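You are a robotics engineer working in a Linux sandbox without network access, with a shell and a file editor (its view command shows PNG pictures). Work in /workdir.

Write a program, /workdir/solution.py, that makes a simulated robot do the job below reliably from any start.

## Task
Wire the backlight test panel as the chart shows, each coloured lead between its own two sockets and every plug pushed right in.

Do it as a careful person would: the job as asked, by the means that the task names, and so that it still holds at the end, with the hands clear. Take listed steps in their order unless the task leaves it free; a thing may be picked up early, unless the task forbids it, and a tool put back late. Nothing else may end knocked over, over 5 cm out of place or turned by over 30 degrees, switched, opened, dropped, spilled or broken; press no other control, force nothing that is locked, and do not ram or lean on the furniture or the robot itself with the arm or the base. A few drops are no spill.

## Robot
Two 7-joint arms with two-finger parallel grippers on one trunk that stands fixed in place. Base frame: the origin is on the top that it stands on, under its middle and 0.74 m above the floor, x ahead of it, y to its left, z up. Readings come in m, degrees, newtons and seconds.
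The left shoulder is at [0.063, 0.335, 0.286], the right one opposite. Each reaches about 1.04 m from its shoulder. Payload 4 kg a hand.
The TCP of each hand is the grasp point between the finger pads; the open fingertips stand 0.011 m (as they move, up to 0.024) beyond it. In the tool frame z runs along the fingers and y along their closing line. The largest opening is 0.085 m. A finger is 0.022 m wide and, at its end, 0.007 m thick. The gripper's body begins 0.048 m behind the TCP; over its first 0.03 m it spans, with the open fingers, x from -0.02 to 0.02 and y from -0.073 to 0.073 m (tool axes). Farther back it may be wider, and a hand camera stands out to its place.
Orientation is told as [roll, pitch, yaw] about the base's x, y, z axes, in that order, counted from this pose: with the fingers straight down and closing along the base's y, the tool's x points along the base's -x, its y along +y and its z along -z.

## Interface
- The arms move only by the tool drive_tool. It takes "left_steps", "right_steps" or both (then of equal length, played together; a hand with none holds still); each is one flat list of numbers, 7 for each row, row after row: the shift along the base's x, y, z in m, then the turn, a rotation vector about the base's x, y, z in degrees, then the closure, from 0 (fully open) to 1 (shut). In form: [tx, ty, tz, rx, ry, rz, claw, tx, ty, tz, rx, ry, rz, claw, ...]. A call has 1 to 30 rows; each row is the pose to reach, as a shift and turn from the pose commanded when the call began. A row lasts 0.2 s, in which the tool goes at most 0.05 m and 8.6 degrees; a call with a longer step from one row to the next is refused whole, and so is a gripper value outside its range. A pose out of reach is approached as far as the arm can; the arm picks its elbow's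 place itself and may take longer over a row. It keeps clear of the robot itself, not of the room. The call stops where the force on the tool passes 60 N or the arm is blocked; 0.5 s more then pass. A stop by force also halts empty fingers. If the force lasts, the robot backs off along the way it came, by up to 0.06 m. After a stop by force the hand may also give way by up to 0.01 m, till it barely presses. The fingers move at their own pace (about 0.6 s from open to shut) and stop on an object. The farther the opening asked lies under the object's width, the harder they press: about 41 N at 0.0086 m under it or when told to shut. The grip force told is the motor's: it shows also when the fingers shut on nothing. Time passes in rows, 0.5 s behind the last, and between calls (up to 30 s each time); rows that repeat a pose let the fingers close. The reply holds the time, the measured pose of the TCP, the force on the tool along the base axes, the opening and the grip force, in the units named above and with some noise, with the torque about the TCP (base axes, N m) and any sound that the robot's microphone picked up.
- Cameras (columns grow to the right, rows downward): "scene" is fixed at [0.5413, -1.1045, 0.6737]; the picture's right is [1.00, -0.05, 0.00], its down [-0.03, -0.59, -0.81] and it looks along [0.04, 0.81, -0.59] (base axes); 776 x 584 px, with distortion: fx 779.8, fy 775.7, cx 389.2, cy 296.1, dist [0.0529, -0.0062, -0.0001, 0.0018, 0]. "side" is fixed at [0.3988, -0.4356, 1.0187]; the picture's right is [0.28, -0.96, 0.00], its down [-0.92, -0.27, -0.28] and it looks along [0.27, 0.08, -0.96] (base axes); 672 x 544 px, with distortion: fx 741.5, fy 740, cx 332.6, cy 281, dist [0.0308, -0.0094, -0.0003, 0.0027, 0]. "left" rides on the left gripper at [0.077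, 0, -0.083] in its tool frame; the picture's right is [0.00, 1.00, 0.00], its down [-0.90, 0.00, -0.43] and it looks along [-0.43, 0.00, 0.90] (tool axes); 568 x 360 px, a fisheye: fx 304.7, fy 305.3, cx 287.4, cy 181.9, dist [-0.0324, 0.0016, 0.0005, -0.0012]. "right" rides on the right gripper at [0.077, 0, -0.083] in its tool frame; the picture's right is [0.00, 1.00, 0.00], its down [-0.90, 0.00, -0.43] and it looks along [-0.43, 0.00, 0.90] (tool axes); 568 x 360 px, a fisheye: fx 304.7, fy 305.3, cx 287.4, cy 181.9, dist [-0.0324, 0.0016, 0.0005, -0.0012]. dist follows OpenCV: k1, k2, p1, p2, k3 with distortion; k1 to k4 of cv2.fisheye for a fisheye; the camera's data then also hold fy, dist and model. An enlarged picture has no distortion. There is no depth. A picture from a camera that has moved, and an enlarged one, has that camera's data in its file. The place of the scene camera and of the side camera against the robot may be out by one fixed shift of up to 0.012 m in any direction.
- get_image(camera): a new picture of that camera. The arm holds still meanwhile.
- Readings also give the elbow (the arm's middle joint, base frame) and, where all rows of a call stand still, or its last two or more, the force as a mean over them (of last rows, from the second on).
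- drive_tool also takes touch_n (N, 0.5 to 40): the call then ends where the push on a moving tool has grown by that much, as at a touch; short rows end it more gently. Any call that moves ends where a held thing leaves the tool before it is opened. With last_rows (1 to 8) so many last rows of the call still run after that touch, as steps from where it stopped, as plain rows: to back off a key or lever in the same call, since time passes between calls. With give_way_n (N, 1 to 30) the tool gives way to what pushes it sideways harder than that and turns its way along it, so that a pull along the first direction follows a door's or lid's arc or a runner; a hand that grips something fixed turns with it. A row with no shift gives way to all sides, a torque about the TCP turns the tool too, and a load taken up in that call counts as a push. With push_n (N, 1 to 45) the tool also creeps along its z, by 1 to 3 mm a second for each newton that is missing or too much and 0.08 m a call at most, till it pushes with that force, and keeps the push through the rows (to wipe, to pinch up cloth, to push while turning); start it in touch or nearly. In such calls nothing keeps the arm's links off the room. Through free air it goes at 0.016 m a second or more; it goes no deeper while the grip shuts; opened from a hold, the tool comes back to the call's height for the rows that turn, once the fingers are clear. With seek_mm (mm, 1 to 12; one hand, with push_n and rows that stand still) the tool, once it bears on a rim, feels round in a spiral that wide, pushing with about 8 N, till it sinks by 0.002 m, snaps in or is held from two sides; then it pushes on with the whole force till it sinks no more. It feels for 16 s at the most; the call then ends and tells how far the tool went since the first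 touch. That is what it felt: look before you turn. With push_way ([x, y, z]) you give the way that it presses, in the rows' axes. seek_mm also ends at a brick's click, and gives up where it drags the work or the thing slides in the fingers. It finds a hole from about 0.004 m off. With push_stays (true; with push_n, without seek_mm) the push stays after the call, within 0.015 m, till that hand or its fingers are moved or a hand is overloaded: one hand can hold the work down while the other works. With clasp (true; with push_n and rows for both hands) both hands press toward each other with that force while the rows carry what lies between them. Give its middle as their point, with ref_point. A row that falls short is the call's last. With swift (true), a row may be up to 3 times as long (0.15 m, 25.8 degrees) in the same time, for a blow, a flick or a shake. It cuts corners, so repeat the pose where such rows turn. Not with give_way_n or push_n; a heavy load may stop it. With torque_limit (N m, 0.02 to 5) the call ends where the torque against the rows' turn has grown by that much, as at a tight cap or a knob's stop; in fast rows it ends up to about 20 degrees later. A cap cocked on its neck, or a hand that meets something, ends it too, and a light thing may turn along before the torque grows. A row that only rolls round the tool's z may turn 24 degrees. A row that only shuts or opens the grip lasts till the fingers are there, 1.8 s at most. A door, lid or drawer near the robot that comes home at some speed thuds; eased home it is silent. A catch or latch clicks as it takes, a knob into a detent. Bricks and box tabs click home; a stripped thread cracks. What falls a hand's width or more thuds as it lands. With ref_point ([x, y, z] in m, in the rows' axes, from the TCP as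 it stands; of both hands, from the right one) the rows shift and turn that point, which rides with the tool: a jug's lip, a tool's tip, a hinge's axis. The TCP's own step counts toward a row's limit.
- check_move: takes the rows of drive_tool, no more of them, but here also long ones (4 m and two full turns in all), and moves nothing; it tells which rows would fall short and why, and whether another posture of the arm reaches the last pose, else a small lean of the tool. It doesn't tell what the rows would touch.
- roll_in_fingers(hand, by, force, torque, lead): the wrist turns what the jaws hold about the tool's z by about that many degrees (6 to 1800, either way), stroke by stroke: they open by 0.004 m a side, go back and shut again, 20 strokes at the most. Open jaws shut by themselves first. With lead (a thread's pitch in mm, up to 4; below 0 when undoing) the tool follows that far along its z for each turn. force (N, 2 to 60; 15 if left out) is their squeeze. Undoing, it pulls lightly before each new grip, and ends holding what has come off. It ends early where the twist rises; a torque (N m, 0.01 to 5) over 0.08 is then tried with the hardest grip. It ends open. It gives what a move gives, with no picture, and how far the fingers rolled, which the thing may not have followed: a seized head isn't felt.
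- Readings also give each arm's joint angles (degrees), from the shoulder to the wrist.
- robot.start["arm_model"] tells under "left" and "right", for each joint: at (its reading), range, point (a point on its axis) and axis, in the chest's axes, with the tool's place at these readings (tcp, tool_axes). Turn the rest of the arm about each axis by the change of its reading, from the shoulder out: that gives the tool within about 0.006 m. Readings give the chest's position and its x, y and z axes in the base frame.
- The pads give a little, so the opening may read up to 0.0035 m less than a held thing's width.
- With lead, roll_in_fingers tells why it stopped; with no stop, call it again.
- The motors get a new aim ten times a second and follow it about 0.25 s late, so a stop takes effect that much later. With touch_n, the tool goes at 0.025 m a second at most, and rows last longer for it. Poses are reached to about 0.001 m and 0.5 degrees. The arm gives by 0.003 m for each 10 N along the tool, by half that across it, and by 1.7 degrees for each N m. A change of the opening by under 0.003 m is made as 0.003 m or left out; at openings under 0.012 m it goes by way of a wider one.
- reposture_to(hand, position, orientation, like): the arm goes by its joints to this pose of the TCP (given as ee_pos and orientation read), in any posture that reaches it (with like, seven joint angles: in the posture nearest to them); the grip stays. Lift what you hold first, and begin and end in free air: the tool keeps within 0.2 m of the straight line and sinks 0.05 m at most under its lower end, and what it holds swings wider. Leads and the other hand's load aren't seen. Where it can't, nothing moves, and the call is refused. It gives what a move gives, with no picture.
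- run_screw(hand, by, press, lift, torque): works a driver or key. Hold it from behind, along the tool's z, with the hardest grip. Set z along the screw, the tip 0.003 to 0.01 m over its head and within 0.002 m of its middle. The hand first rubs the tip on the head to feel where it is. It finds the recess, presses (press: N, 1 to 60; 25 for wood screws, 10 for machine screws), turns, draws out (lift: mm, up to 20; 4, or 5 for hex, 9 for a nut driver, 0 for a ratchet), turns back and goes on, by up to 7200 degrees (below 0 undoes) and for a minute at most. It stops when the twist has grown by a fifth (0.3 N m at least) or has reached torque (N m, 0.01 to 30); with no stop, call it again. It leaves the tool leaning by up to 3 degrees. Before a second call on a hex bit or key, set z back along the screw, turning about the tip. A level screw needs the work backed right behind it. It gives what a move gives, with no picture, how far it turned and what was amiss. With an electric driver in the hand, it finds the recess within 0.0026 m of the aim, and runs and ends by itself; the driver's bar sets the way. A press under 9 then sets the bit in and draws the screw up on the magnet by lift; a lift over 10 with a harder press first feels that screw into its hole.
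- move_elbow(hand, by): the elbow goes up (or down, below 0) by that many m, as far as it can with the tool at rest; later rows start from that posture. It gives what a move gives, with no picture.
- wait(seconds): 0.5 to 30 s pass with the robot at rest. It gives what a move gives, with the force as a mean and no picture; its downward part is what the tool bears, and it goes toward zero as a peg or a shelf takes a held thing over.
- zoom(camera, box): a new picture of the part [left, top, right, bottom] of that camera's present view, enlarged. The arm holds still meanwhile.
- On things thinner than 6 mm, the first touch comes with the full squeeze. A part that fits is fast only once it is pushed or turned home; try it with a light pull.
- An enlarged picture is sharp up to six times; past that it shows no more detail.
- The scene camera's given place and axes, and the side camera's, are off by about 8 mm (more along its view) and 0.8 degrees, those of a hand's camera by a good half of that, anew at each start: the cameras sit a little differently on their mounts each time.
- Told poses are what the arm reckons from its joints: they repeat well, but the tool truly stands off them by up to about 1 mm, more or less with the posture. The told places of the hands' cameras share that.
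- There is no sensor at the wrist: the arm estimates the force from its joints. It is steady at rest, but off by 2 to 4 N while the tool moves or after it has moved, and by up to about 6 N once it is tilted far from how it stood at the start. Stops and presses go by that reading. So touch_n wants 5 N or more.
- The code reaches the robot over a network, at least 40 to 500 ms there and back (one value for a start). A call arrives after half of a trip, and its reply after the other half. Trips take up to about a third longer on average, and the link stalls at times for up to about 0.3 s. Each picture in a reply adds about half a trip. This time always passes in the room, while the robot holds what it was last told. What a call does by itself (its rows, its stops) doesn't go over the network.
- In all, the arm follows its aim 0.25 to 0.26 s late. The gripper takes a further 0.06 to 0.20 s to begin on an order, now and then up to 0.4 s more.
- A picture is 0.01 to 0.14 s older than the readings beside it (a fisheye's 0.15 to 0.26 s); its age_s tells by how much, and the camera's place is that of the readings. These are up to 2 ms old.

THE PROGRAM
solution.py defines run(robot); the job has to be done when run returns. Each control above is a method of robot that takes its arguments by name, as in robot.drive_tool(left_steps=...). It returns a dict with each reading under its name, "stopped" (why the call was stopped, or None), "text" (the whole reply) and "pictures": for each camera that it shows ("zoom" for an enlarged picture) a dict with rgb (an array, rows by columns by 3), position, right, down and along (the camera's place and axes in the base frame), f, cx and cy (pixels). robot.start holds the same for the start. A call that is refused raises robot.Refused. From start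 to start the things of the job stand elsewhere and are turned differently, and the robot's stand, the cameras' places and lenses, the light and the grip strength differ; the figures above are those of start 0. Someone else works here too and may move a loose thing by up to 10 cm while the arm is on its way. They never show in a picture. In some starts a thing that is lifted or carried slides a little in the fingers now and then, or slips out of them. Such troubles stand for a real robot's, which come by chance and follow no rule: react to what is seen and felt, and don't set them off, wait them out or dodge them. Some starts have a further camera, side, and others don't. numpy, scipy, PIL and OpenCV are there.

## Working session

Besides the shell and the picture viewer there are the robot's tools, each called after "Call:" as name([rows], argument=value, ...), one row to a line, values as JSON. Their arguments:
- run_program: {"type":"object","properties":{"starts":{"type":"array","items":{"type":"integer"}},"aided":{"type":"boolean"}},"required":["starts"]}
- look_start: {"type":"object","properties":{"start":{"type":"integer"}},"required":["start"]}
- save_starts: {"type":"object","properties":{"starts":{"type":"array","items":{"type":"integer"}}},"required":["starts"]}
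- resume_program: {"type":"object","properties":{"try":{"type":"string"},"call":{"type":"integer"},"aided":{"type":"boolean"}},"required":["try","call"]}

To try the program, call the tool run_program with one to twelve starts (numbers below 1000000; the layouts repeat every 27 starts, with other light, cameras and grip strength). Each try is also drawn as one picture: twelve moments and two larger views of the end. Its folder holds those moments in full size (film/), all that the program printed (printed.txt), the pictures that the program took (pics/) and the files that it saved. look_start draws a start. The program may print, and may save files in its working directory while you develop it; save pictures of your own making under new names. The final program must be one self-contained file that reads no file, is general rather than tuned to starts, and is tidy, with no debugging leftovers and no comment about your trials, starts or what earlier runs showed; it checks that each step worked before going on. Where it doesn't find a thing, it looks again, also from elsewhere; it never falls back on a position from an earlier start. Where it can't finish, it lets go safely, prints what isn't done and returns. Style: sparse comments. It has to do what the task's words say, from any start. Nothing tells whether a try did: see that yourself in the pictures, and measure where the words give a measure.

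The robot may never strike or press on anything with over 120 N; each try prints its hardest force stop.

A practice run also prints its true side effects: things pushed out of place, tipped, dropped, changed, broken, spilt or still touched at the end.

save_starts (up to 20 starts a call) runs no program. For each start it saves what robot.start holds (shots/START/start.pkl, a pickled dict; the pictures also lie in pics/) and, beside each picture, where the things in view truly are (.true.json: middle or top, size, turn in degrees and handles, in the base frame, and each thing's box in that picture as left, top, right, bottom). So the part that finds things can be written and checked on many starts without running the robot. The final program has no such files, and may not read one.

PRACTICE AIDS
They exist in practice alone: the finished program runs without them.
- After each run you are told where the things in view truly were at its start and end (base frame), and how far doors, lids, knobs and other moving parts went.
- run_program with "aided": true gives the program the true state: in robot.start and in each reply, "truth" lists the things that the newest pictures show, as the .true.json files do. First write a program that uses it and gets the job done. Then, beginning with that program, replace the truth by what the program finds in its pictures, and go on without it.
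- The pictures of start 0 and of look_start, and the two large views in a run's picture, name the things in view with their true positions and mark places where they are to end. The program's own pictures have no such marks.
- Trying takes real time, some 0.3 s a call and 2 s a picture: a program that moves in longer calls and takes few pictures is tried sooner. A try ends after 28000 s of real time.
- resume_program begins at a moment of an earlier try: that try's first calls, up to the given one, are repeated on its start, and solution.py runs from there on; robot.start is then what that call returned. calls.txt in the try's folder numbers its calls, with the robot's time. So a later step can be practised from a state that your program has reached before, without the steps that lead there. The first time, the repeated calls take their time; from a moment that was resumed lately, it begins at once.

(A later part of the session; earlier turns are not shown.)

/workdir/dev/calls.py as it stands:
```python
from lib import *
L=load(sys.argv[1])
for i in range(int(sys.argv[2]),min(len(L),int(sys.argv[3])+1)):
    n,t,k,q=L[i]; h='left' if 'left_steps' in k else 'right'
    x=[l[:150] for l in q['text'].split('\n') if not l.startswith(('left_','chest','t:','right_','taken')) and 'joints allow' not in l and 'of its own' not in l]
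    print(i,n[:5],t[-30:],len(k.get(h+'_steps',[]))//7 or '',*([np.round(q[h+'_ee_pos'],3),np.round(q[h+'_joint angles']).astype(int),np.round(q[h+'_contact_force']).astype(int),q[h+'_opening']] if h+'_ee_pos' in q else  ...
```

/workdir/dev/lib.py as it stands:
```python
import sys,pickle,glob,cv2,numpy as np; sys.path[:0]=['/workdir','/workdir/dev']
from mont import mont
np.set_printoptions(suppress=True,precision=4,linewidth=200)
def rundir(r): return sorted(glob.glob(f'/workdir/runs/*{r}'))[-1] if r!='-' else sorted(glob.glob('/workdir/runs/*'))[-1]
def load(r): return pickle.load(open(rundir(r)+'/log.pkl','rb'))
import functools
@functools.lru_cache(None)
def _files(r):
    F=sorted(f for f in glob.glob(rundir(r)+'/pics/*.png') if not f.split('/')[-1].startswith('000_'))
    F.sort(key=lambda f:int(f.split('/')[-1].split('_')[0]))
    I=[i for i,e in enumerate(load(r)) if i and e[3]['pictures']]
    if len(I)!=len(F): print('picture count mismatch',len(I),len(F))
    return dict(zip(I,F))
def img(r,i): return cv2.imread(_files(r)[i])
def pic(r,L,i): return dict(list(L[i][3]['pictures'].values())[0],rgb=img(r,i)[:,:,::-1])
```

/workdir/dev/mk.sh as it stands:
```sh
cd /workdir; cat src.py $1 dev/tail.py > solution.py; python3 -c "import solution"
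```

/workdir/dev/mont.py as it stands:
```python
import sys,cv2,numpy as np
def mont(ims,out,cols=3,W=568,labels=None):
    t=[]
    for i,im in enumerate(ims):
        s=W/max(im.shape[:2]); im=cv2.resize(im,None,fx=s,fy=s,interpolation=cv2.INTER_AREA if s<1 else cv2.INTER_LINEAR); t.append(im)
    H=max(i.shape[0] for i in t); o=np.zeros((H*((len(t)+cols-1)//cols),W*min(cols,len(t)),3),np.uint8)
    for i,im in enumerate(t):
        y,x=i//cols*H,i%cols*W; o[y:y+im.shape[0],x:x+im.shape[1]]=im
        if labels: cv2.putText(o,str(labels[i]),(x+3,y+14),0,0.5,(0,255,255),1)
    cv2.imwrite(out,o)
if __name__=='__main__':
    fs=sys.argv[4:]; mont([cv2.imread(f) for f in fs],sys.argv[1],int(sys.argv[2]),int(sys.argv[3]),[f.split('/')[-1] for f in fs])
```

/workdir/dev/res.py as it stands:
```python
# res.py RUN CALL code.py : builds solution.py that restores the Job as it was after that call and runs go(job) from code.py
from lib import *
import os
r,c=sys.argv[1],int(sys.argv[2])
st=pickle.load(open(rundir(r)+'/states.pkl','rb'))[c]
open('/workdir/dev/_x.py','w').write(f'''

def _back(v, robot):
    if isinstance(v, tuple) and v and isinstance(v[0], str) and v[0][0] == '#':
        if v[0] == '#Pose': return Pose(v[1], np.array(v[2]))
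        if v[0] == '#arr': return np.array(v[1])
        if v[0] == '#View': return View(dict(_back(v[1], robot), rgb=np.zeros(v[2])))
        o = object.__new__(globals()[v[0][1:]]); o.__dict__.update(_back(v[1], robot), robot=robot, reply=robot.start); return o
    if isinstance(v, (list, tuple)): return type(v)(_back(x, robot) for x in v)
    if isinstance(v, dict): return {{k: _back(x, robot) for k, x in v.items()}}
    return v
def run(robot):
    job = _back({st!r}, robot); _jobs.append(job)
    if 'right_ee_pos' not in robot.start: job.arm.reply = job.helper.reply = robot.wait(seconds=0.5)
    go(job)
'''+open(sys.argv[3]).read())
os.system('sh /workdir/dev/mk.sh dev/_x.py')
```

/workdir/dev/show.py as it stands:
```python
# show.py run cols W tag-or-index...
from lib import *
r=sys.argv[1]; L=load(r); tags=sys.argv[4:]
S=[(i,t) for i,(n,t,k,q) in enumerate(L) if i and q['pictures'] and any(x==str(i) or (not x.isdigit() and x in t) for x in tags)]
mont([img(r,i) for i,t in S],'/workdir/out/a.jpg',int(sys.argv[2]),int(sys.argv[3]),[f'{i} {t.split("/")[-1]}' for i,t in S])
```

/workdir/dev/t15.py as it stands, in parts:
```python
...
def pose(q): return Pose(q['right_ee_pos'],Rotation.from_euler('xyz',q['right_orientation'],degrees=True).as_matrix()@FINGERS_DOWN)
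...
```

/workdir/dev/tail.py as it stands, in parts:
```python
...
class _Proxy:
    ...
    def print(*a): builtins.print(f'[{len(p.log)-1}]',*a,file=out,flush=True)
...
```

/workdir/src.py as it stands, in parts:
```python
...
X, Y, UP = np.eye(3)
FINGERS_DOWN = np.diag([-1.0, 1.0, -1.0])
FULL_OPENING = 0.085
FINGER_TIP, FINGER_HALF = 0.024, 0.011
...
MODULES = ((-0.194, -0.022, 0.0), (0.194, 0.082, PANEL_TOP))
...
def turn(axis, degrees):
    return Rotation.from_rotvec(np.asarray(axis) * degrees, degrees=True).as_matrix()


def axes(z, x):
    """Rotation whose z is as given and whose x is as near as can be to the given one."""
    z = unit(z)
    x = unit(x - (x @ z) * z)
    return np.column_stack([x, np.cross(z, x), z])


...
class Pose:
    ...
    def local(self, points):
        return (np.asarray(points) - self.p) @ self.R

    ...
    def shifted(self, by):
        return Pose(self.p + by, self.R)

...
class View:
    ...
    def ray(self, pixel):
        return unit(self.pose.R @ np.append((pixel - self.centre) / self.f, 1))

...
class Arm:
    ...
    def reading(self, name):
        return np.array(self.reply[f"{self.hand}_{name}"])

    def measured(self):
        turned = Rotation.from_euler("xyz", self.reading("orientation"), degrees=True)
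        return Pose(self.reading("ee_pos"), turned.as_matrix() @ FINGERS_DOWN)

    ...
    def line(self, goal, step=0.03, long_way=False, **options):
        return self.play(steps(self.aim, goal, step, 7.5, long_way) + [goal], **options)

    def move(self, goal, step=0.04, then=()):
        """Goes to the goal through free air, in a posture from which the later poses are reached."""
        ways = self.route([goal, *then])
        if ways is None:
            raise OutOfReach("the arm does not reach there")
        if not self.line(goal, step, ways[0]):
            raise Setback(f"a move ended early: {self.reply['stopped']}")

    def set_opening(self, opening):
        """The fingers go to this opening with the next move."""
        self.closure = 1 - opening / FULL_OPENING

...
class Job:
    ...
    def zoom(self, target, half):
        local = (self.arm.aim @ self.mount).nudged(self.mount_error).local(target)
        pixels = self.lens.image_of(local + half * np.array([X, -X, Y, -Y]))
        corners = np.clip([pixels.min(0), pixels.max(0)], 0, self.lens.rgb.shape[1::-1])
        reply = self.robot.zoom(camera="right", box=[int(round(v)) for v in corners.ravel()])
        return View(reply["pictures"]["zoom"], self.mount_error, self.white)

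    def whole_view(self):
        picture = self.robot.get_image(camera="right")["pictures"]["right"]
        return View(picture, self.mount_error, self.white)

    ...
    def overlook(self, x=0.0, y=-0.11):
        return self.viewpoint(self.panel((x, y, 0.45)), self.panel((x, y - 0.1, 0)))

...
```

View /workdir/out/a.jpg

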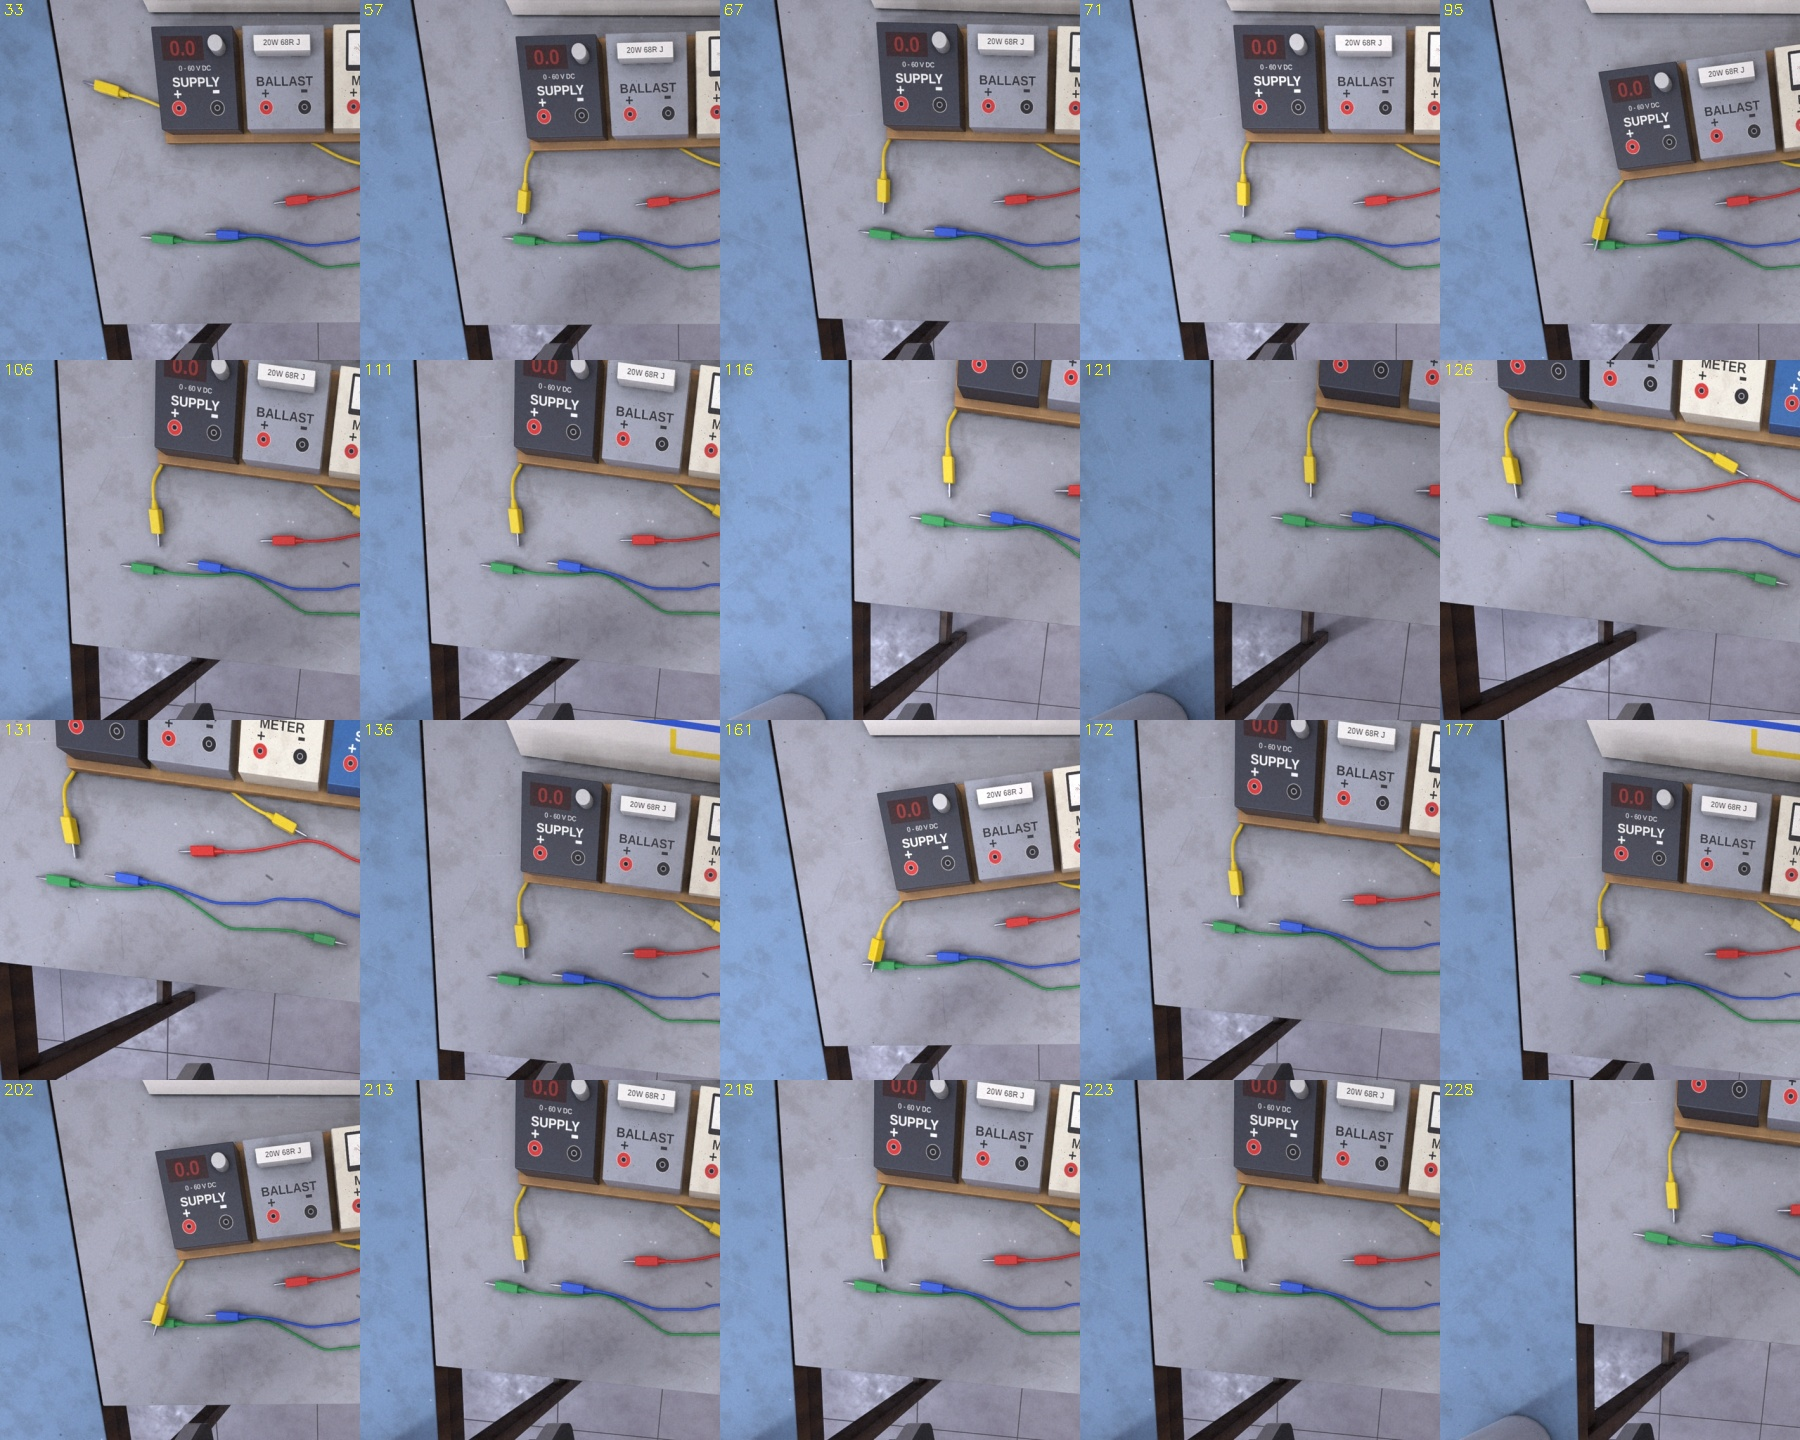

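```bash
cd /workdir/dev && cat tr.py; python - <<'E'
from lib import *
L=load('015_start6')
for i in (0,33,57,95,106):
    print('---',i)
    for t in L[i][3].get('truth',[]):
        s=str(t)
        if 'yellow' in s or 'panel' in s or 'board' in s: print(s[:420])
print([t.get('name') for t in L[0][3]['truth']])
E
python calls.py 015_start6 76 104
```

```text
# tr.py run name a b : truth changes in panel frame
from lib import *
from src import flat_pose
L=load(sys.argv[1]); seen=[]
P=next(t for e in L for t in e[3].get('truth',[]) if 'panel' in t['name']); P=flat_pose(*P['centre'][:2],P['yaw'])@flat_pose(0,-.03,0)
for i in range(int(sys.argv[3]),min(len(L),int(sys.argv[4])+1)):
    if not L[i][3]['pictures']: continue
    for t in L[i][3].get('truth',[]):
        key=(t['name'],tuple(t['centre']))
        if any(n in t['name'] for n in sys.argv[2].split(',')) and key not in seen:
            seen.append(key); print(i,L[i][1][-18:],t['name'][:10],(1000*P.local(t['centre'])).round().astype(int),t['yaw'],t['tilt'])
--- 0
{'name': 'yellow patch lead', 'centre': [0.603, -0.234, 0.003], 'corners': [[0.677, -0.367, 0.006], [0.677, -0.367, 0.006], [0.53, -0.1, 0.006], [0.53, -0.1, 0.006]], 'top_z': 0.006}
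{'name': 'yellow banana plug', 'centre': [0.517, -0.077, 0.006], 'size': [0.012, 0.012, 0.057], 'yaw': 119.0, 'tilt': 91, 'foot_top_z': [0.0, 0.013]}
{'name': 'yellow banana plug', 'centre': [0.69, -0.39, 0.006], 'size': [0.012, 0.012, 0.057], 'yaw': 111.0, 'tilt': 90, 'foot_top_z': [0.0, 0.012]}
--- 33
{'name': 'yellow patch lead', 'centre': [0.603, -0.234, 0.003], 'corners': [[0.677, -0.367, 0.006], [0.677, -0.367, 0.006], [0.53, -0.1, 0.006], [0.53, -0.1, 0.006]], 'top_z': 0.006}
{'name': 'yellow banana plug', 'centre': [0.517, -0.077, 0.006], 'size': [0.012, 0.012, 0.057], 'yaw': 119.0, 'tilt': 91, 'foot_top_z': [0.0, 0.013]}
{'name': 'yellow banana plug', 'centre': [0.69, -0.39, 0.006], 'size': [0.012, 0.012, 0.057], 'yaw': 111.0, 'tilt': 90, 'foot_top_z': [0.0, 0.012]}
{'name': 'backlight test panel', 'centre': [0.709, -0.275, 0.028], 'size': [0.41, 0.124, 0.056], 'yaw': -45.0, 'tilt': 0, 'foot_top_z': [0.0, 0.057]}
--- 57
{'name': 'yellow patch lead', 'centre': [0.594, -0.246, 0.003], 'corners': [[0.479, -0.199, 0.011], [0.677, -0.367, 0.006], [0.677, -0.367, 0.006], [0.536, -0.175, 0.002]], 'top_z': 0.012}
{'name': 'yellow banana plug', 'centre': [0.457, -0.212, 0.007], 'size': [0.012, 0.012, 0.057], 'yaw': 30.0, 'tilt': 82, 'foot_top_z': [-0.002, 0.017]}
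{'name': 'yellow banana plug', 'centre': [0.69, -0.39, 0.006], 'size': [0.012, 0.012, 0.057], 'yaw': 139.0, 'tilt': 90, 'foot_top_z': [0.0, 0.012]}
{'name': 'backlight test panel', 'centre': [0.707, -0.278, 0.028], 'size': [0.41, 0.124, 0.056], 'yaw': -44.0, 'tilt': 0, 'foot_top_z': [0.0, 0.057]}
--- 95
{'name': 'yellow patch lead', 'centre': [0.583, -0.259, 0.003], 'corners': [[0.452, -0.223, 0.014], [0.676, -0.367, 0.006], [0.676, -0.367, 0.006], [0.479, -0.212, 0.008]], 'top_z': 0.014}
{'name': 'yellow banana plug', 'centre': [0.428, -0.234, 0.014], 'size': [0.012, 0.012, 0.057], 'yaw': -63.0, 'tilt': 90, 'foot_top_z': [0.006, 0.022]}
{'name': 'yellow banana plug', 'centre': [0.691, -0.388, 0.007], 'size': [0.012, 0.012, 0.057], 'yaw': 125.0, 'tilt': 93, 'foot_top_z': [0.0, 0.014]}
{'name': 'backlight test panel', 'centre': [0.697, -0.293, 0.028], 'size': [0.41, 0.124, 0.056], 'yaw': -38.0, 'tilt': 0, 'foot_top_z': [0.0, 0.057]}
--- 106
{'name': 'yellow patch lead', 'centre': [0.597, -0.237, 0.003], 'corners': [[0.486, -0.201, 0.011], [0.677, -0.357, 0.006], [0.677, -0.357, 0.006], [0.542, -0.167, 0.002]], 'top_z': 0.012}
{'name': 'yellow banana plug', 'centre': [0.469, -0.22, 0.008], 'size': [0.012, 0.012, 0.057], 'yaw': 48.0, 'tilt': 82, 'foot_top_z': [-0.002, 0.017]}
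{'name': 'yellow banana plug', 'centre': [0.688, -0.381, 0.006], 'size': [0.012, 0.012, 0.057], 'yaw': 154.0, 'tilt': 90, 'foot_top_z': [0.0, 0.012]}
{'name': 'backlight test panel', 'centre': [0.711, -0.275, 0.028], 'size': [0.41, 0.124, 0.056], 'yaw': -45.0, 'tilt': 0, 'foot_top_z': [0.0, 0.057]}
['red patch lead', 'red banana plug', 'red banana plug', 'yellow patch lead', 'yellow banana plug', 'yellow banana plug', 'green patch lead', 'green banana plug', 'green banana plug', 'blue patch lead', 'blue banana plug', 'blue banana plug']
76 check t/look_closely/look/move/route 1 every row is in reach
77 drive ut/look_closely/look/move/line 7 [ 0.48  -0.34   0.171] [-58  45 -72 106  32  54  20] [-1  1  2] 0.0853
78 zoom ead/draw_out/look_closely/look 
79 check lead/draw_out/grasp/move/route 3 every row is in reach
80 drive _lead/draw_out/grasp/move/line 6 [ 0.483 -0.197  0.14 ] [ -7  48 -50  86  35  79 -13] [-1 -2  0] 0.0281
81 drive /free_lead/draw_out/grasp/line 4 [ 0.476 -0.203  0.06 ] [ -6  54 -46  92  40  68 -17] [-1  1  3] 0.0281
82 zoom _step/free_lead/draw_out/grasp 
83 drive /free_lead/draw_out/grasp/line 5 [ 0.472 -0.204  0.03 ] [ -6  56 -44  93  42  65 -18] [-2 -2  2] 0.0281
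84 drive /free_lead/draw_out/grasp/grip 3 [ 0.472 -0.204  0.031] [ -6  56 -44  93  42  65 -18] [-1 -1  2] 0.0119
85 drive t_step/free_lead/draw_out/line 4 [ 0.474 -0.203  0.043] [ -6  55 -45  93  41  66 -18] [ 1  3 -4] 0.0119
86 check /free_lead/draw_out/move/route 1 every row is in reach
87 drive p/free_lead/draw_out/move/line 3 [ 0.478 -0.199  0.04 ] [ -2  60 -42  82  37  76 -18] [-2  0  2] 0.0119
88 drive t_step/free_lead/draw_out/line 15 [ 0.436 -0.228  0.04 ] [ -6  56 -43  94  38  70 -22] [10  1 -4] 0.0119
89 drive t_step/free_lead/draw_out/line 4 [ 0.439 -0.226  0.036] [ -5  56 -42  94  38  70 -22] [-2 -2  7] 0.0119
90 drive free_lead/draw_out/let_go/grip 3 [ 0.44  -0.226  0.036] [ -5  56 -42  94  38  70 -22] [-2 -1  1] 0.0215
91 drive free_lead/draw_out/let_go/line 6 [ 0.454 -0.216  0.08 ] [ -5  53 -44  89  35  76 -19] [ 0 -1  0] 0.0215
92 drive free_lead/draw_out/let_go/line 5 [ 0.463 -0.21   0.188] [ -5  45 -47  80  30  90 -14] [-2 -2  0] 0.0215
93 check ep/free_lead/survey/move/route 2 every row is in reach
94 drive tep/free_lead/survey/move/line 9 [ 0.57  -0.414  0.352] [-49  36 -66  68  25  84  36] [-2  1  1] 0.0853
95 zoom next_step/free_lead/survey 
96 zoom next_step/free_lead/survey 
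97 get_i ep/free_lead/survey/whole_view 
98 check _lead/restore_panel/move/route 2 every row is in reach
99 drive e_lead/restore_panel/move/line 8 [ 0.507 -0.259  0.128] [-39  40 -57 113  36  33  17] [0 0 0] 0.0
100 drive p/free_lead/restore_panel/line 7 [ 0.514 -0.251  0.049] [-28  45 -42 116  45  19  10] [0 0 3] 0.0
101 drive p/free_lead/restore_panel/line 16 [ 0.545 -0.207  0.047] [-22  48 -42 109  44  24   6] [-13  -6   4] 0.0
102 drive p/free_lead/restore_panel/line 3 [ 0.537 -0.217  0.047] [-23  48 -42 110  45  23   6] [-1  2  0] 0.0
103 drive p/free_lead/restore_panel/line 5 [ 0.538 -0.217  0.147] [-31  40 -55 105  34  38  14] [0 1 0] 0.0
104 check estore_panel/survey/move/route 1 every row is in reach
```

```bash
cd /workdir && cd dev && cat > g1.py <<'E'
def go(job):
    arm, P = job.arm, job.panel
    def F(): return (P.R.T @ arm.reading("contact_force")).round(1)
    def truth(cam="scene"):
        r = job.robot.get_image(camera=cam)
        for t in r.get("truth", []):
            if "panel" in t["name"] or "yellow b" in t["name"]: print("   T", t["name"][:9], (1000 * P.local(t["centre"])).round(), t["yaw"], t["tilt"], t["foot_top_z"])
    arm.set_opening(0.085)
    for z, eye in (((0.75, 0.66, 0), (-0.30, -0.12, 0.03)), ((0.5, 0.86, 0), (-0.26, -0.15, 0.03)), ((0.3, 0.95, 0), (-0.23, -0.16, 0.03)),((0, 1, 0), (-0.19, -0.16, 0.03))):
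        R = P.R @ axes(np.array(z) - 0.1 * UP, -UP)
        tool = Pose(P(eye) - R @ job.mount.p, R)
        o = Rotation.from_matrix(R @ FINGERS_DOWN.T).as_euler("xyz", degrees=True)
        back = arm.aim; q = list(arm.reading("joint angles"))
        try:
            arm.reply = job.robot.reposture_to(hand="right", position=list(tool.p + 0.2 * UP), orientation=list(o))
        except job.robot.Refused as e:
            print("refused", e); continue
        arm.aim = arm.measured()
        print(arm.reading("joint angles"), arm.reading("elbow"))
        try:
            arm.move(tool, 0.02)
        except Setback as e:
            print(e); continue
        job.whole_view()
        job.zoom(P((-0.19, -0.02, 0.005)), 0.03)
        job.zoom(P((-0.1, -0.03, 0.005)), 0.06)
        break
E
python res.py 015_start6 97 g1.py; ls ../runs/015_start6; sed -n 96,100p ../runs/015_start6/calls.txt | cut -c1-150
```

```text
calls.txt
film
film.png
log.pkl
out.txt
pics
printed.txt
solution.py
states.pkl
96 101.7 s zoom
97 101.8 s get_image
98 102.6 s check_move
99 104.9 s drive_tool
100 106.8 s drive_tool
```

Call:
resume_program(try="015_start6", call=97, aided=true)

```text
start 6: the program ran to its end; ended at 112 s after 9 calls; force stops 0; side effects: none; picture: runs/016_start6/film.png
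truly, at the start (base frame, m): red patch lead middle [0.722, -0.446, 0.003]; red banana plug middle [0.582, -0.336, 0.006], turned 109.0 degrees; red banana plug middle [0.862, -0.557, 0.006], turned 121.0 degrees; yellow patch lead middle [0.603, -0.234, 0.003]; yellow banana plug middle [0.517, -0.077, 0.006], turned 119.0 degrees; yellow banana plug middle [0.69, -0.39, 0.006], turned 111.0 degrees; green patch lead middle [0.529, -0.382, 0.003]; green banana plug middle [0.419, -0.241, 0.006], turned 90.0 degrees; green banana plug middle [0.639, -0.522, 0.006], turned 83.0 degrees; blue patch lead middle [0.605, -0.432, 0.003]; blue banana plug middle [0.484, -0.3, 0.006], turned -148.0 degrees; blue banana plug middle [0.728, -0.561, 0.006], turned 145.0 degrees
truly, at the end (base frame, m): red patch lead middle [0.722, -0.446, 0.003]; red banana plug middle [0.582, -0.336, 0.006], turned 126.0 degrees; red banana plug middle [0.862, -0.557, 0.006], turned 133.0 degrees; yellow patch lead middle [0.583, -0.259, 0.003]; yellow banana plug middle [0.428, -0.234, 0.014], turned -63.0 degrees; yellow banana plug middle [0.691, -0.388, 0.007], turned 125.0 degrees; green patch lead middle [0.528, -0.382, 0.003]; green banana plug middle [0.413, -0.247, 0.006], turned 37.0 degrees; green banana plug middle [0.639, -0.522, 0.006], turned 85.0 degrees; blue patch lead middle [0.605, -0.432, 0.003]; blue banana plug middle [0.484, -0.3, 0.006], turned 140.0 degrees; blue banana plug middle [0.728, -0.561, 0.006], turned 145.0 degrees; backlight test panel middle [0.697, -0.293, 0.028], turned -38.0 degrees; wiring chart middle [0.835, -0.147, 0.133], turned -46.0 degrees
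```

```bash
cd /workdir/dev && cat ../runs/016_start6/out.txt; ls ../runs/016_start6/pics | tail -5; python mont.py ../out/a.jpg 3 600 $(ls ../runs/016_start6/pics/*.png | tail -3)
```

```text
[0] refused it found no way there; nothing moved
[0] refused it found no way there; nothing moved
[0] refused it found no way there; nothing moved
[1] [-70.1  45.2 -49.1 135.  -89.9  51.2 -10. ] [ 0.1531 -0.6102  0.586 ]
122_right.png
123_zoom.json
123_zoom.png
124_zoom.json
124_zoom.png
```

View /workdir/out/a.jpg

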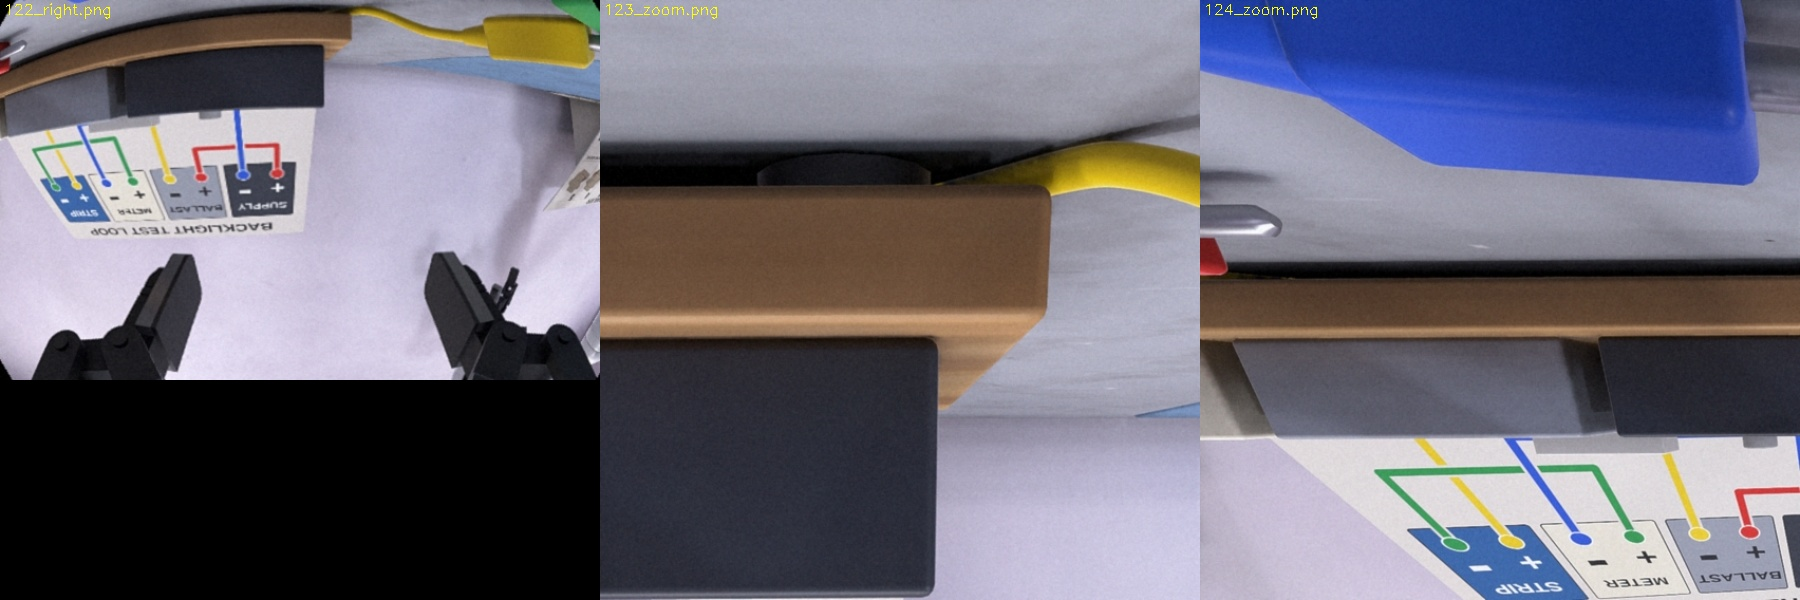

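```bash
cd /workdir/dev; python - <<'E'
from lib import *
from src import *
st=pickle.load(open(rundir('016_start6')+'/states.pkl','rb'))[-1][1]
P=Pose(st['panel'][1],np.array(st['panel'][2])); err=np.array(st['mount_error'][1])
L=load('016_start6')
p=dict(L[8][3]['pictures']['zoom'],rgb=np.zeros((568,568,3)))
for e in (err,err*0):
  v=View(p,e); eye=P.local(v.pose.p); print(eye)
  def at_y(px,y):
    r=P.R.T@v.ray((np.array(px)-(600,0))*568/600); return (1000*(eye+r*(y-eye[1])/r[1])).round(1)
  for n,px,y in (('board bottom corner',(1048,186),-.032),('board top corner',(1044,317),-.032),('module base',(935,338),-.022),('module top',(932,594),-.022),('foot front',(843,153),-.024),('foot l',(930,172),-.016),('foot r',(757,172),-.016)): print(n,at_y(px,y))
E
cat > g2.py <<'E'
def go(job):
    arm, P = job.arm, job.panel
    def F(): return (P.R.T @ arm.reading("contact_force")).round(1)
    def truth(cam="scene"):
        r = job.robot.get_image(camera=cam)
        for t in r.get("truth", []):
            if "panel" in t["name"]: print("   T", t["name"][:9], (1000 * P.local(t["centre"])).round(), t["yaw"], t["tilt"], t["foot_top_z"])
    spot = (-0.03, MODULES[0][1], 0.026)
    R = axes(0.6 * P.y - UP, P.y)
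    touch = Pose(P(spot) - R @ (FINGER_HALF, 0, FINGER_TIP), R)
    arm.set_opening(0)
    arm.move(touch.shifted(0.08 * UP - 0.02 * P.y), then=[touch])
    arm.line(touch.shifted(-0.005 * P.y), 0.015)
    print(F()); truth()
    for y, z in ((3, 0), (6, 0), (9, 1), (12, 4), (15, 7), (18, 10), (21, 12), (24, 13), (30, 13)):
        arm.line(touch.shifted((y * P.y + z * UP) / 1000), 0.002)
        print(y, z, (1000 * P.R.T @ (arm.measured().p - touch.p)).round(1), F()); truth()
    arm.line(arm.measured().shifted(-0.015 * P.y - 0.008 * UP), 0.002)
    print(F()); truth()
    arm.line(arm.aim.shifted(0.1 * UP))
    arm.set_opening(FULL_OPENING)
    arm.move(job.overlook()); job.zoom(P((-0.17, -0.05, 0)), 0.2)
E
python res.py 015_start6 97 g2.py
```

```text
Traceback (most recent call last):
  File "<stdin>", line 6, in <module>
IndexError: list index out of range
```

Call:
resume_program(try="015_start6", call=97, aided=true)

```text
start 6: the program ran to its end; ended at 126 s after 28 calls; force stops 0; side effects: none; picture: runs/017_start6/film.png
truly, at the start (base frame, m): red patch lead middle [0.722, -0.446, 0.003]; red banana plug middle [0.582, -0.336, 0.006], turned 109.0 degrees; red banana plug middle [0.862, -0.557, 0.006], turned 121.0 degrees; yellow patch lead middle [0.603, -0.234, 0.003]; yellow banana plug middle [0.517, -0.077, 0.006], turned 119.0 degrees; yellow banana plug middle [0.69, -0.39, 0.006], turned 111.0 degrees; green patch lead middle [0.529, -0.382, 0.003]; green banana plug middle [0.419, -0.241, 0.006], turned 90.0 degrees; green banana plug middle [0.639, -0.522, 0.006], turned 83.0 degrees; blue patch lead middle [0.605, -0.432, 0.003]; blue banana plug middle [0.484, -0.3, 0.006], turned -148.0 degrees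; blue banana plug middle [0.728, -0.561, 0.006], turned 145.0 degrees
truly, at the end (base frame, m): red patch lead middle [0.722, -0.446, 0.003]; red banana plug middle [0.582, -0.336, 0.006], turned 126.0 degrees; red banana plug middle [0.862, -0.557, 0.006], turned 133.0 degrees; yellow patch lead middle [0.591, -0.247, 0.003]; yellow banana plug middle [0.457, -0.225, 0.008], turned 43.0 degrees; yellow banana plug middle [0.69, -0.387, 0.006], turned 142.0 degrees; green patch lead middle [0.528, -0.382, 0.003]; green banana plug middle [0.413, -0.247, 0.006], turned -148.0 degrees; green banana plug middle [0.639, -0.522, 0.006], turned 85.0 degrees; blue patch lead middle [0.605, -0.432, 0.003]; blue banana plug middle [0.484, -0.3, 0.006], turned 140.0 degrees; blue banana plug middle [0.728, -0.561, 0.006], turned 145.0 degrees; backlight test panel middle [0.71, -0.276, 0.028], turned -41.0 degrees
```

```bash
cd /workdir/dev && cat ../runs/017_start6/out.txt
```

```text
[3] [-0.8  0.2  3.2]
[4]    T backlight [-0. 30. 28.] -38.0 0 [0.0, 0.057]
[5] 3 0 [ 0.1 -1.  -0.6] [-0.6 -8.1  3.3]
[6]    T backlight [-0. 30. 28.] -39.0 0 [0.0, 0.057]
[7] 6 0 [ 0.2 -0.5 -0.5] [ -2.8 -12.1   5.4]
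[8]    T backlight [ 1. 30. 28.] -39.0 0 [0.0, 0.057]
[9] 9 1 [ 0.4 -0.4 -0.6] [ -3.9 -17.4   6.7]
[10]    T backlight [ 1. 30. 28.] -39.0 0 [0.0, 0.056]
[11] 12 4 [-0.3  3.4  0.1] [ -4.6 -13.8  -0.1]
[12]    T backlight [ 0. 34. 28.] -39.0 0 [0.0, 0.057]
[13] 15 7 [-0.3  3.6  0.5] [ -4.1 -16.7  -3.1]
[14]    T backlight [ 0. 34. 28.] -39.0 0 [0.0, 0.057]
[15] 18 10 [-0.5  9.9  4.3] [ -4.  -13.1  -3.3]
[16]    T backlight [-0. 40. 28.] -40.0 0 [0.0, 0.057]
[17] 21 12 [-0.5 10.1  4.6] [ -3.4 -16.5  -4.2]
[18]    T backlight [-0. 40. 28.] -40.0 0 [0.0, 0.057]
[19] 24 13 [-0.5 10.6  4.9] [ -3.3 -21.   -4.6]
[20]    T backlight [-0. 40. 28.] -40.0 0 [0.0, 0.057]
[21] 30 13 [-1.1 22.2  8.1] [ -3.6 -13.7  -1.1]
[22]    T backlight [-0. 51. 28.] -41.0 0 [0.0, 0.057]
[23] [0.9 1.5 2.1]
[24]    T backlight [-0. 51. 28.] -41.0 0 [0.0, 0.056]
```

```bash
cd /workdir/dev && python - <<'E'
from lib import *
from src import *
st=pickle.load(open(rundir('016_start6')+'/states.pkl','rb'))[-1][1]
P=Pose(st['panel'][1],np.array(st['panel'][2])); err=np.array(st['mount_error'][1])
L=load('016_start6')
p=dict(L[-2][3]['pictures']['zoom'],rgb=np.zeros((568,568,3)))
for e in (err,err*0):
  v=View(p,e); eye=P.local(v.pose.p); print(eye)
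  def at_y(px,y):
    r=P.R.T@v.ray((np.array(px)-(600,0))*568/600); return (1000*(eye+r*(y-eye[1])/r[1])).round(1)
  for n,px,y in (('board bottom corner',(1048,186),-.032),('board top corner',(1044,317),-.032),('module base',(935,338),-.022),('module top',(932,594),-.022),('foot front',(843,153),-.024),('foot l',(930,172),-.016),('foot r',(757,172),-.016)): print(n,at_y(px,y))
E
python tr.py 011_start1 "panel,yellow b" 0 400; grep -n "yellow" ../runs/011_start1/out.txt
```

```text
[-0.1864 -0.154   0.0333]
board bottom corner [-203.7  -32.     5.2]
board top corner [-203.9  -32.    16.2]
module base [-193.9  -22.    16.8]
module top [-194.2  -22.    43. ]
foot front [-184.3  -24.     0.5]
foot l [-193.4  -16.     0.2]
foot r [-175.1  -16.     0.2]
[-0.1902 -0.1608  0.0299]
board bottom corner [-208.7  -32.     1.3]
board top corner [-209.   -32.    12.9]
module base [-198.5  -22.    13.7]
module top [-198.7  -22.    41.2]
foot front [-188.4  -24.    -3.5]
foot l [-197.9  -16.    -3.6]
foot r [-178.7  -16.    -3.6]
0  yellow ban [-255  -19    8] 127.0 97
0  yellow ban [ 98 -73   6] 120.0 90
5 ibrate_camera/look backlight  [ 0 30 28] -45.0 0
94 /look_closely/look yellow bla [ 510 -190   21] -45.0 0
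220 xt/insert/see_held yellow ban [-33 -52 111] 45.0 1
220 xt/insert/see_held yellow ban [-16 -58   6] 48.0 90
220 xt/insert/see_held backlight  [40 18 28] -38.0 0
222 xt/insert/see_held yellow ban [-28  -6  94] 45.0 5
222 xt/insert/see_held yellow ban [-19 -58   6] 40.0 90
222 xt/insert/see_held backlight  [42 31 28] -41.0 0
226 xt/insert/see_held yellow ban [-28  -6  80] 45.0 5
226 xt/insert/see_held yellow ban [-22 -58   6] 38.0 90
226 xt/insert/see_held backlight  [41 34 28] -42.0 0
228 xt/insert/see_held yellow ban [-28  -3  81] 46.0 1
228 xt/insert/see_held yellow ban [-25 -57   6] 35.0 90
228 xt/insert/see_held backlight  [40 37 28] -43.0 0
232 xt/insert/see_held yellow ban [-28  -5  81] 45.0 2
243 next/choose/survey yellow ban [-28 -15  54] 103.0 46
243 next/choose/survey yellow ban [-28 -69   6] 33.0 90
263 next/choose/survey yellow ban [-33 -15  54] 109.0 48
282 next/choose/survey yellow ban [-37 -18  54] 104.0 52
299 xt/insert/see_held yellow ban [ 10 -58   7] 19.0 94
299 xt/insert/see_held yellow ban [172 -40 113] -134.0 1
299 xt/insert/see_held backlight  [45 24 28] -39.0 0
301 xt/insert/see_held yellow ban [ 23 -58   6] 14.0 90
301 xt/insert/see_held yellow ban [169  14  82] -134.0 0
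311 next/choose/survey yellow ban [ 25 -58   6] 14.0 90
311 next/choose/survey yellow ban [176   8  54] -130.0 1
327 plug_next/pick yellow ban [ 24 -58   6] 15.0 90
335 xt/insert/see_held yellow ban [ 15 -44 111] 46.0 2
337 xt/insert/see_held yellow ban [13  9 81] 46.0 1
341 xt/insert/see_held yellow ban [14  0 78] 46.0 1
343 xt/insert/see_held yellow ban [14  3 77] 47.0 1
347 xt/insert/see_held yellow ban [13  2 79] 47.0 1
349 xt/insert/see_held yellow ban [12  5 80] 47.0 1
358 next/choose/survey yellow ban [35 11 50] -161.0 90
395 xt/insert/see_held yellow ban [ 18 -45 108] 50.0 2
397 xt/insert/see_held yellow ban [16  8 76] 49.0 8
3:[30] ['red', 'blue', 'red', 'yellow', 'green', 'blue', 'yellow', 'green'] [1.0091 1.     1.0755]
49:[203] yellow 3 [-0.265 -0.017  0.008] panel [ 0.6967 -0.2932  0.    ] -44.9
63:[237] Trying again: a yellow plug did not find its socket.
65:[245] yellow 6 [-0.062 -0.018  0.008] panel [ 0.7308 -0.317   0.    ] -43.9
67:[257] Trying again: the fingers missed a yellow plug.
69:[264] yellow 3 [-0.099  0.001  0.001] panel [ 0.7303 -0.3163  0.    ] -42.9
71:[276] Trying again: the fingers missed a yellow plug.
73:[283] yellow 6 [-0.061 -0.076  0.004] panel [ 0.7305 -0.3169  0.    ] -42.8
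81:[313] yellow 3 [-0.029 -0.058  0.006] panel [ 0.7305 -0.3169  0.    ] -42.8
95:[352] Trying again: a yellow plug did not find its socket.
97:[365] yellow 3 [ 0.088 -0.014 -0.003] panel [ 0.7305 -0.3169  0.    ] -42.8
98:[371] Trying again: there is no room to grip a yellow plug.
100:[379] yellow 3 [0.004 0.009 0.009] panel [ 0.7305 -0.3169  0.    ] -42.8
114:[412] Trying again: a yellow plug did not find its socket.
116:[425] yellow 3 [-0.003  0.008  0.014] panel [ 0.7305 -0.3169  0.    ] -42.8
```

```bash
cd /workdir/dev; python calls.py 011_start1 212 223 | cut -c1-200; python calls.py 011_start1 292 300 | cut -c1-200; python show.py 011_start1 4 450 201 202 207 220 242 243 310 311
```

```text
212 drive plug_next/pick/line 4 [ 0.514 -0.142  0.056] [ -3  50 -23  88  -3  53 -64] [ 0 -1 -1] 0.0284
213 zoom plug_next/pick 
214 drive plug_next/pick/line 5 [ 0.51  -0.137  0.028] [ -3  53 -23  89  -2  49 -64] [ 1 -1  0] 0.0287
215 drive plug_next/pick/grip 3 [ 0.51  -0.137  0.028] [ -3  53 -23  89  -2  49 -64] [ 1 -1  0] 0.0121
216 drive plug_next/pick/line 9 [ 0.523 -0.154  0.136] [ -5  44 -24  82  -4  65 -64] [ -2   0 -10] 0.0121
217 check plug_next/insert/move/route 5 every row is in reach
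218 drive plug_next/insert/move/line 18 [ 0.617 -0.313  0.122] [-71  90 -74 111  38   7  54] [-10   7 -12] 0.0121
219 drive plug_next/insert/move/line 2 [ 0.622 -0.321  0.122] [-73  95 -76 111  42   7  60] [-11   6 -12] 0.0121
220 zoom plug_next/insert/see_held 
221 drive plug_next/insert/line 6 [ 0.659 -0.292  0.105] [-65  95 -74 107  42   2  58] [-20  -5  12] 0.0121
222 zoom plug_next/insert/see_held 
223 drive plug_next/insert/line 4 [ 0.658 -0.293  0.103] [-67 102 -76 106  45   3  62] [-18  -1  26] 0.0121
292 drive plug_next/pick/line 4 [ 0.612 -0.309  0.059] [ 35  46  38 106 146 -18 -39] [-2  1 -1] 0.0207
293 zoom plug_next/pick 
294 drive plug_next/pick/line 5 [ 0.617 -0.313  0.029] [ 32  49  34 106 144 -15 -37] [-1  1  0] 0.0207
295 drive plug_next/pick/grip 3 [ 0.618 -0.312  0.03 ] [ 32  49  34 106 144 -15 -37] [-1  1  0] 0.0121
296 drive plug_next/pick/line 9 [ 0.594 -0.298  0.134] [ 44  38  48 106 154 -29 -44] [-5  3 -9] 0.0121
297 check plug_next/insert/move/route 5 every row is in reach
298 drive plug_next/insert/move/line 16 [ 0.774 -0.459  0.127] [-35  67  -4  66 104 -66 -52] [-2  1 -2] 0.0121
299 zoom plug_next/insert/see_held 
300 drive plug_next/insert/line 6 [ 0.81  -0.419  0.095] [-31  72  -5  61 101 -63 -53] [-3 -2 -3] 0.0121
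```

View /workdir/out/a.jpg

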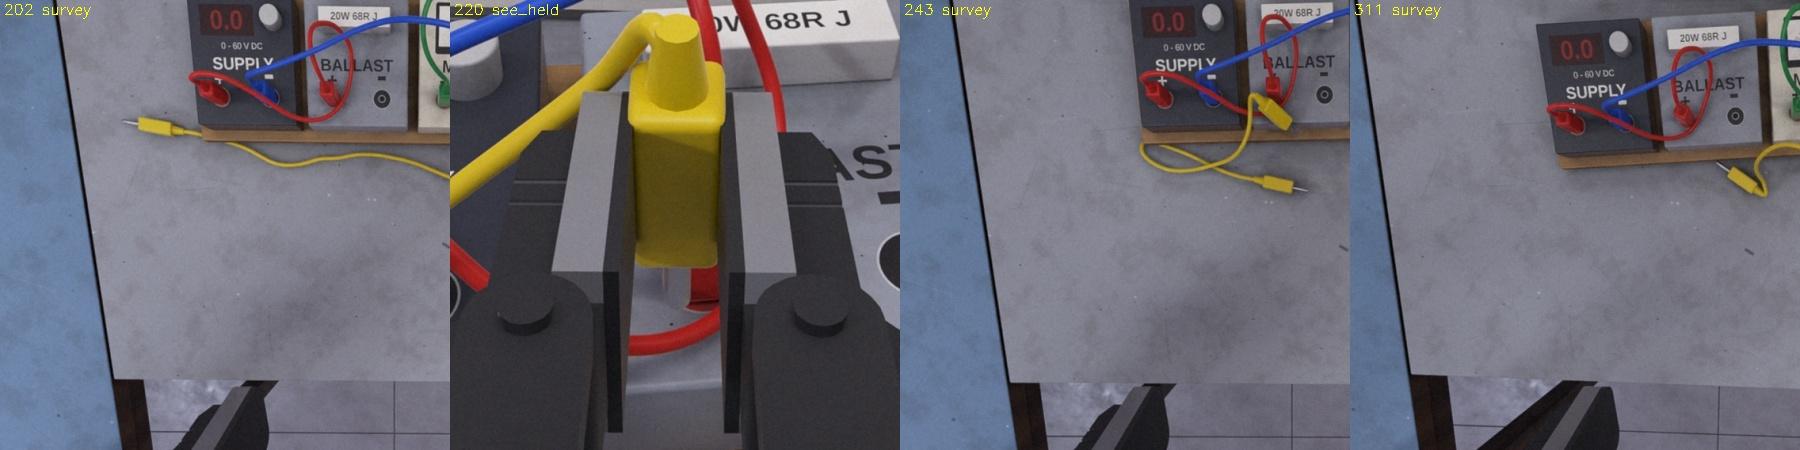

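```bash
cd /workdir/dev && cat > g3.py <<'E'
def go(job):
    arm, P = job.arm, job.panel
    def F(): return (P.R.T @ arm.reading("contact_force")).round(1)
    def truth(cam="scene"):
        r = job.robot.get_image(camera=cam)
        for t in r.get("truth", []):
            if "panel" in t["name"]: print("   T", t["name"][:9], (1000 * P.local(t["centre"])).round(), t["yaw"], t["tilt"], t["foot_top_z"])
    lean = 30
    arm.set_opening(FULL_OPENING)
    for s in (1, -1):
        R = axes(turn(P.x, lean) @ -UP, s * P.x)
        side = -np.sign(R[2, 1])
        tip = R @ (0, side * 0.0425, 0.011)
        touch = Pose(P((-0.012, -0.032, 0.007 * np.sin(np.radians(lean)))) - tip, R)
        try:
            arm.move(touch.shifted(0.08 * UP - 0.006 * P.y), then=[touch]); break
        except OutOfReach: pass
    print(s, arm.reading("joint angles"))
    arm.line(touch.shifted(0.004 * UP - 0.005 * P.y), 0.015)
    print(F()); truth()
    for y, z in ((-5, 2), (-5, 0), (-5, -1), (-5, -2), (1, -1), (5, 0), (8, 0), (9, 4), (9, 8), (9, 12), (9, 16), (12, 18), (18, 18), (25, 18), (30, 18)):
        arm.line(touch.shifted((y * P.y + z * UP) / 1000), 0.002)
        print(y, z, (1000 * P.R.T @ (arm.measured().p - touch.p)).round(1), F())
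        if y > 5: truth()
    job.zoom(arm.aim.p + tip, 0.04)
    arm.line(Pose(arm.measured().p * (1, 1, 0) + touch.p * UP, R), 0.002)
    arm.line(arm.aim.shifted(-0.006 * P.y), 0.002)
    print(F()); truth()
    arm.line(arm.aim.shifted(0.1 * UP))
    arm.move(job.overlook()); job.zoom(P((-0.17, -0.05, 0)), 0.2)
E
python res.py 015_start6 97 g3.py
```

```text
(no output)
```

Call:
resume_program(try="015_start6", call=97, aided=true)

```text
start 6: the program ran to its end; ended at 137 s after 36 calls; force stops 0; side effects: none; picture: runs/018_start6/film.png
truly, at the start (base frame, m): red patch lead middle [0.722, -0.446, 0.003]; red banana plug middle [0.582, -0.336, 0.006], turned 109.0 degrees; red banana plug middle [0.862, -0.557, 0.006], turned 121.0 degrees; yellow patch lead middle [0.603, -0.234, 0.003]; yellow banana plug middle [0.517, -0.077, 0.006], turned 119.0 degrees; yellow banana plug middle [0.69, -0.39, 0.006], turned 111.0 degrees; green patch lead middle [0.529, -0.382, 0.003]; green banana plug middle [0.419, -0.241, 0.006], turned 90.0 degrees; green banana plug middle [0.639, -0.522, 0.006], turned 83.0 degrees; blue patch lead middle [0.605, -0.432, 0.003]; blue banana plug middle [0.484, -0.3, 0.006], turned -148.0 degrees; blue banana plug middle [0.728, -0.561, 0.006], turned 145.0 degrees
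truly, at the end (base frame, m): red patch lead middle [0.722, -0.446, 0.003]; red banana plug middle [0.582, -0.336, 0.006], turned 126.0 degrees; red banana plug middle [0.862, -0.557, 0.006], turned 133.0 degrees; yellow patch lead middle [0.585, -0.256, 0.003]; yellow banana plug middle [0.437, -0.233, 0.014], turned -55.0 degrees; yellow banana plug middle [0.691, -0.389, 0.006], turned 122.0 degrees; green patch lead middle [0.528, -0.382, 0.003]; green banana plug middle [0.413, -0.247, 0.006], turned -145.0 degrees; green banana plug middle [0.639, -0.522, 0.006], turned 85.0 degrees; blue patch lead middle [0.605, -0.432, 0.003]; blue banana plug middle [0.484, -0.3, 0.006], turned 140.0 degrees; blue banana plug middle [0.728, -0.561, 0.006], turned 145.0 degrees; backlight test panel middle [0.702, -0.288, 0.028], turned -39.0 degrees
```

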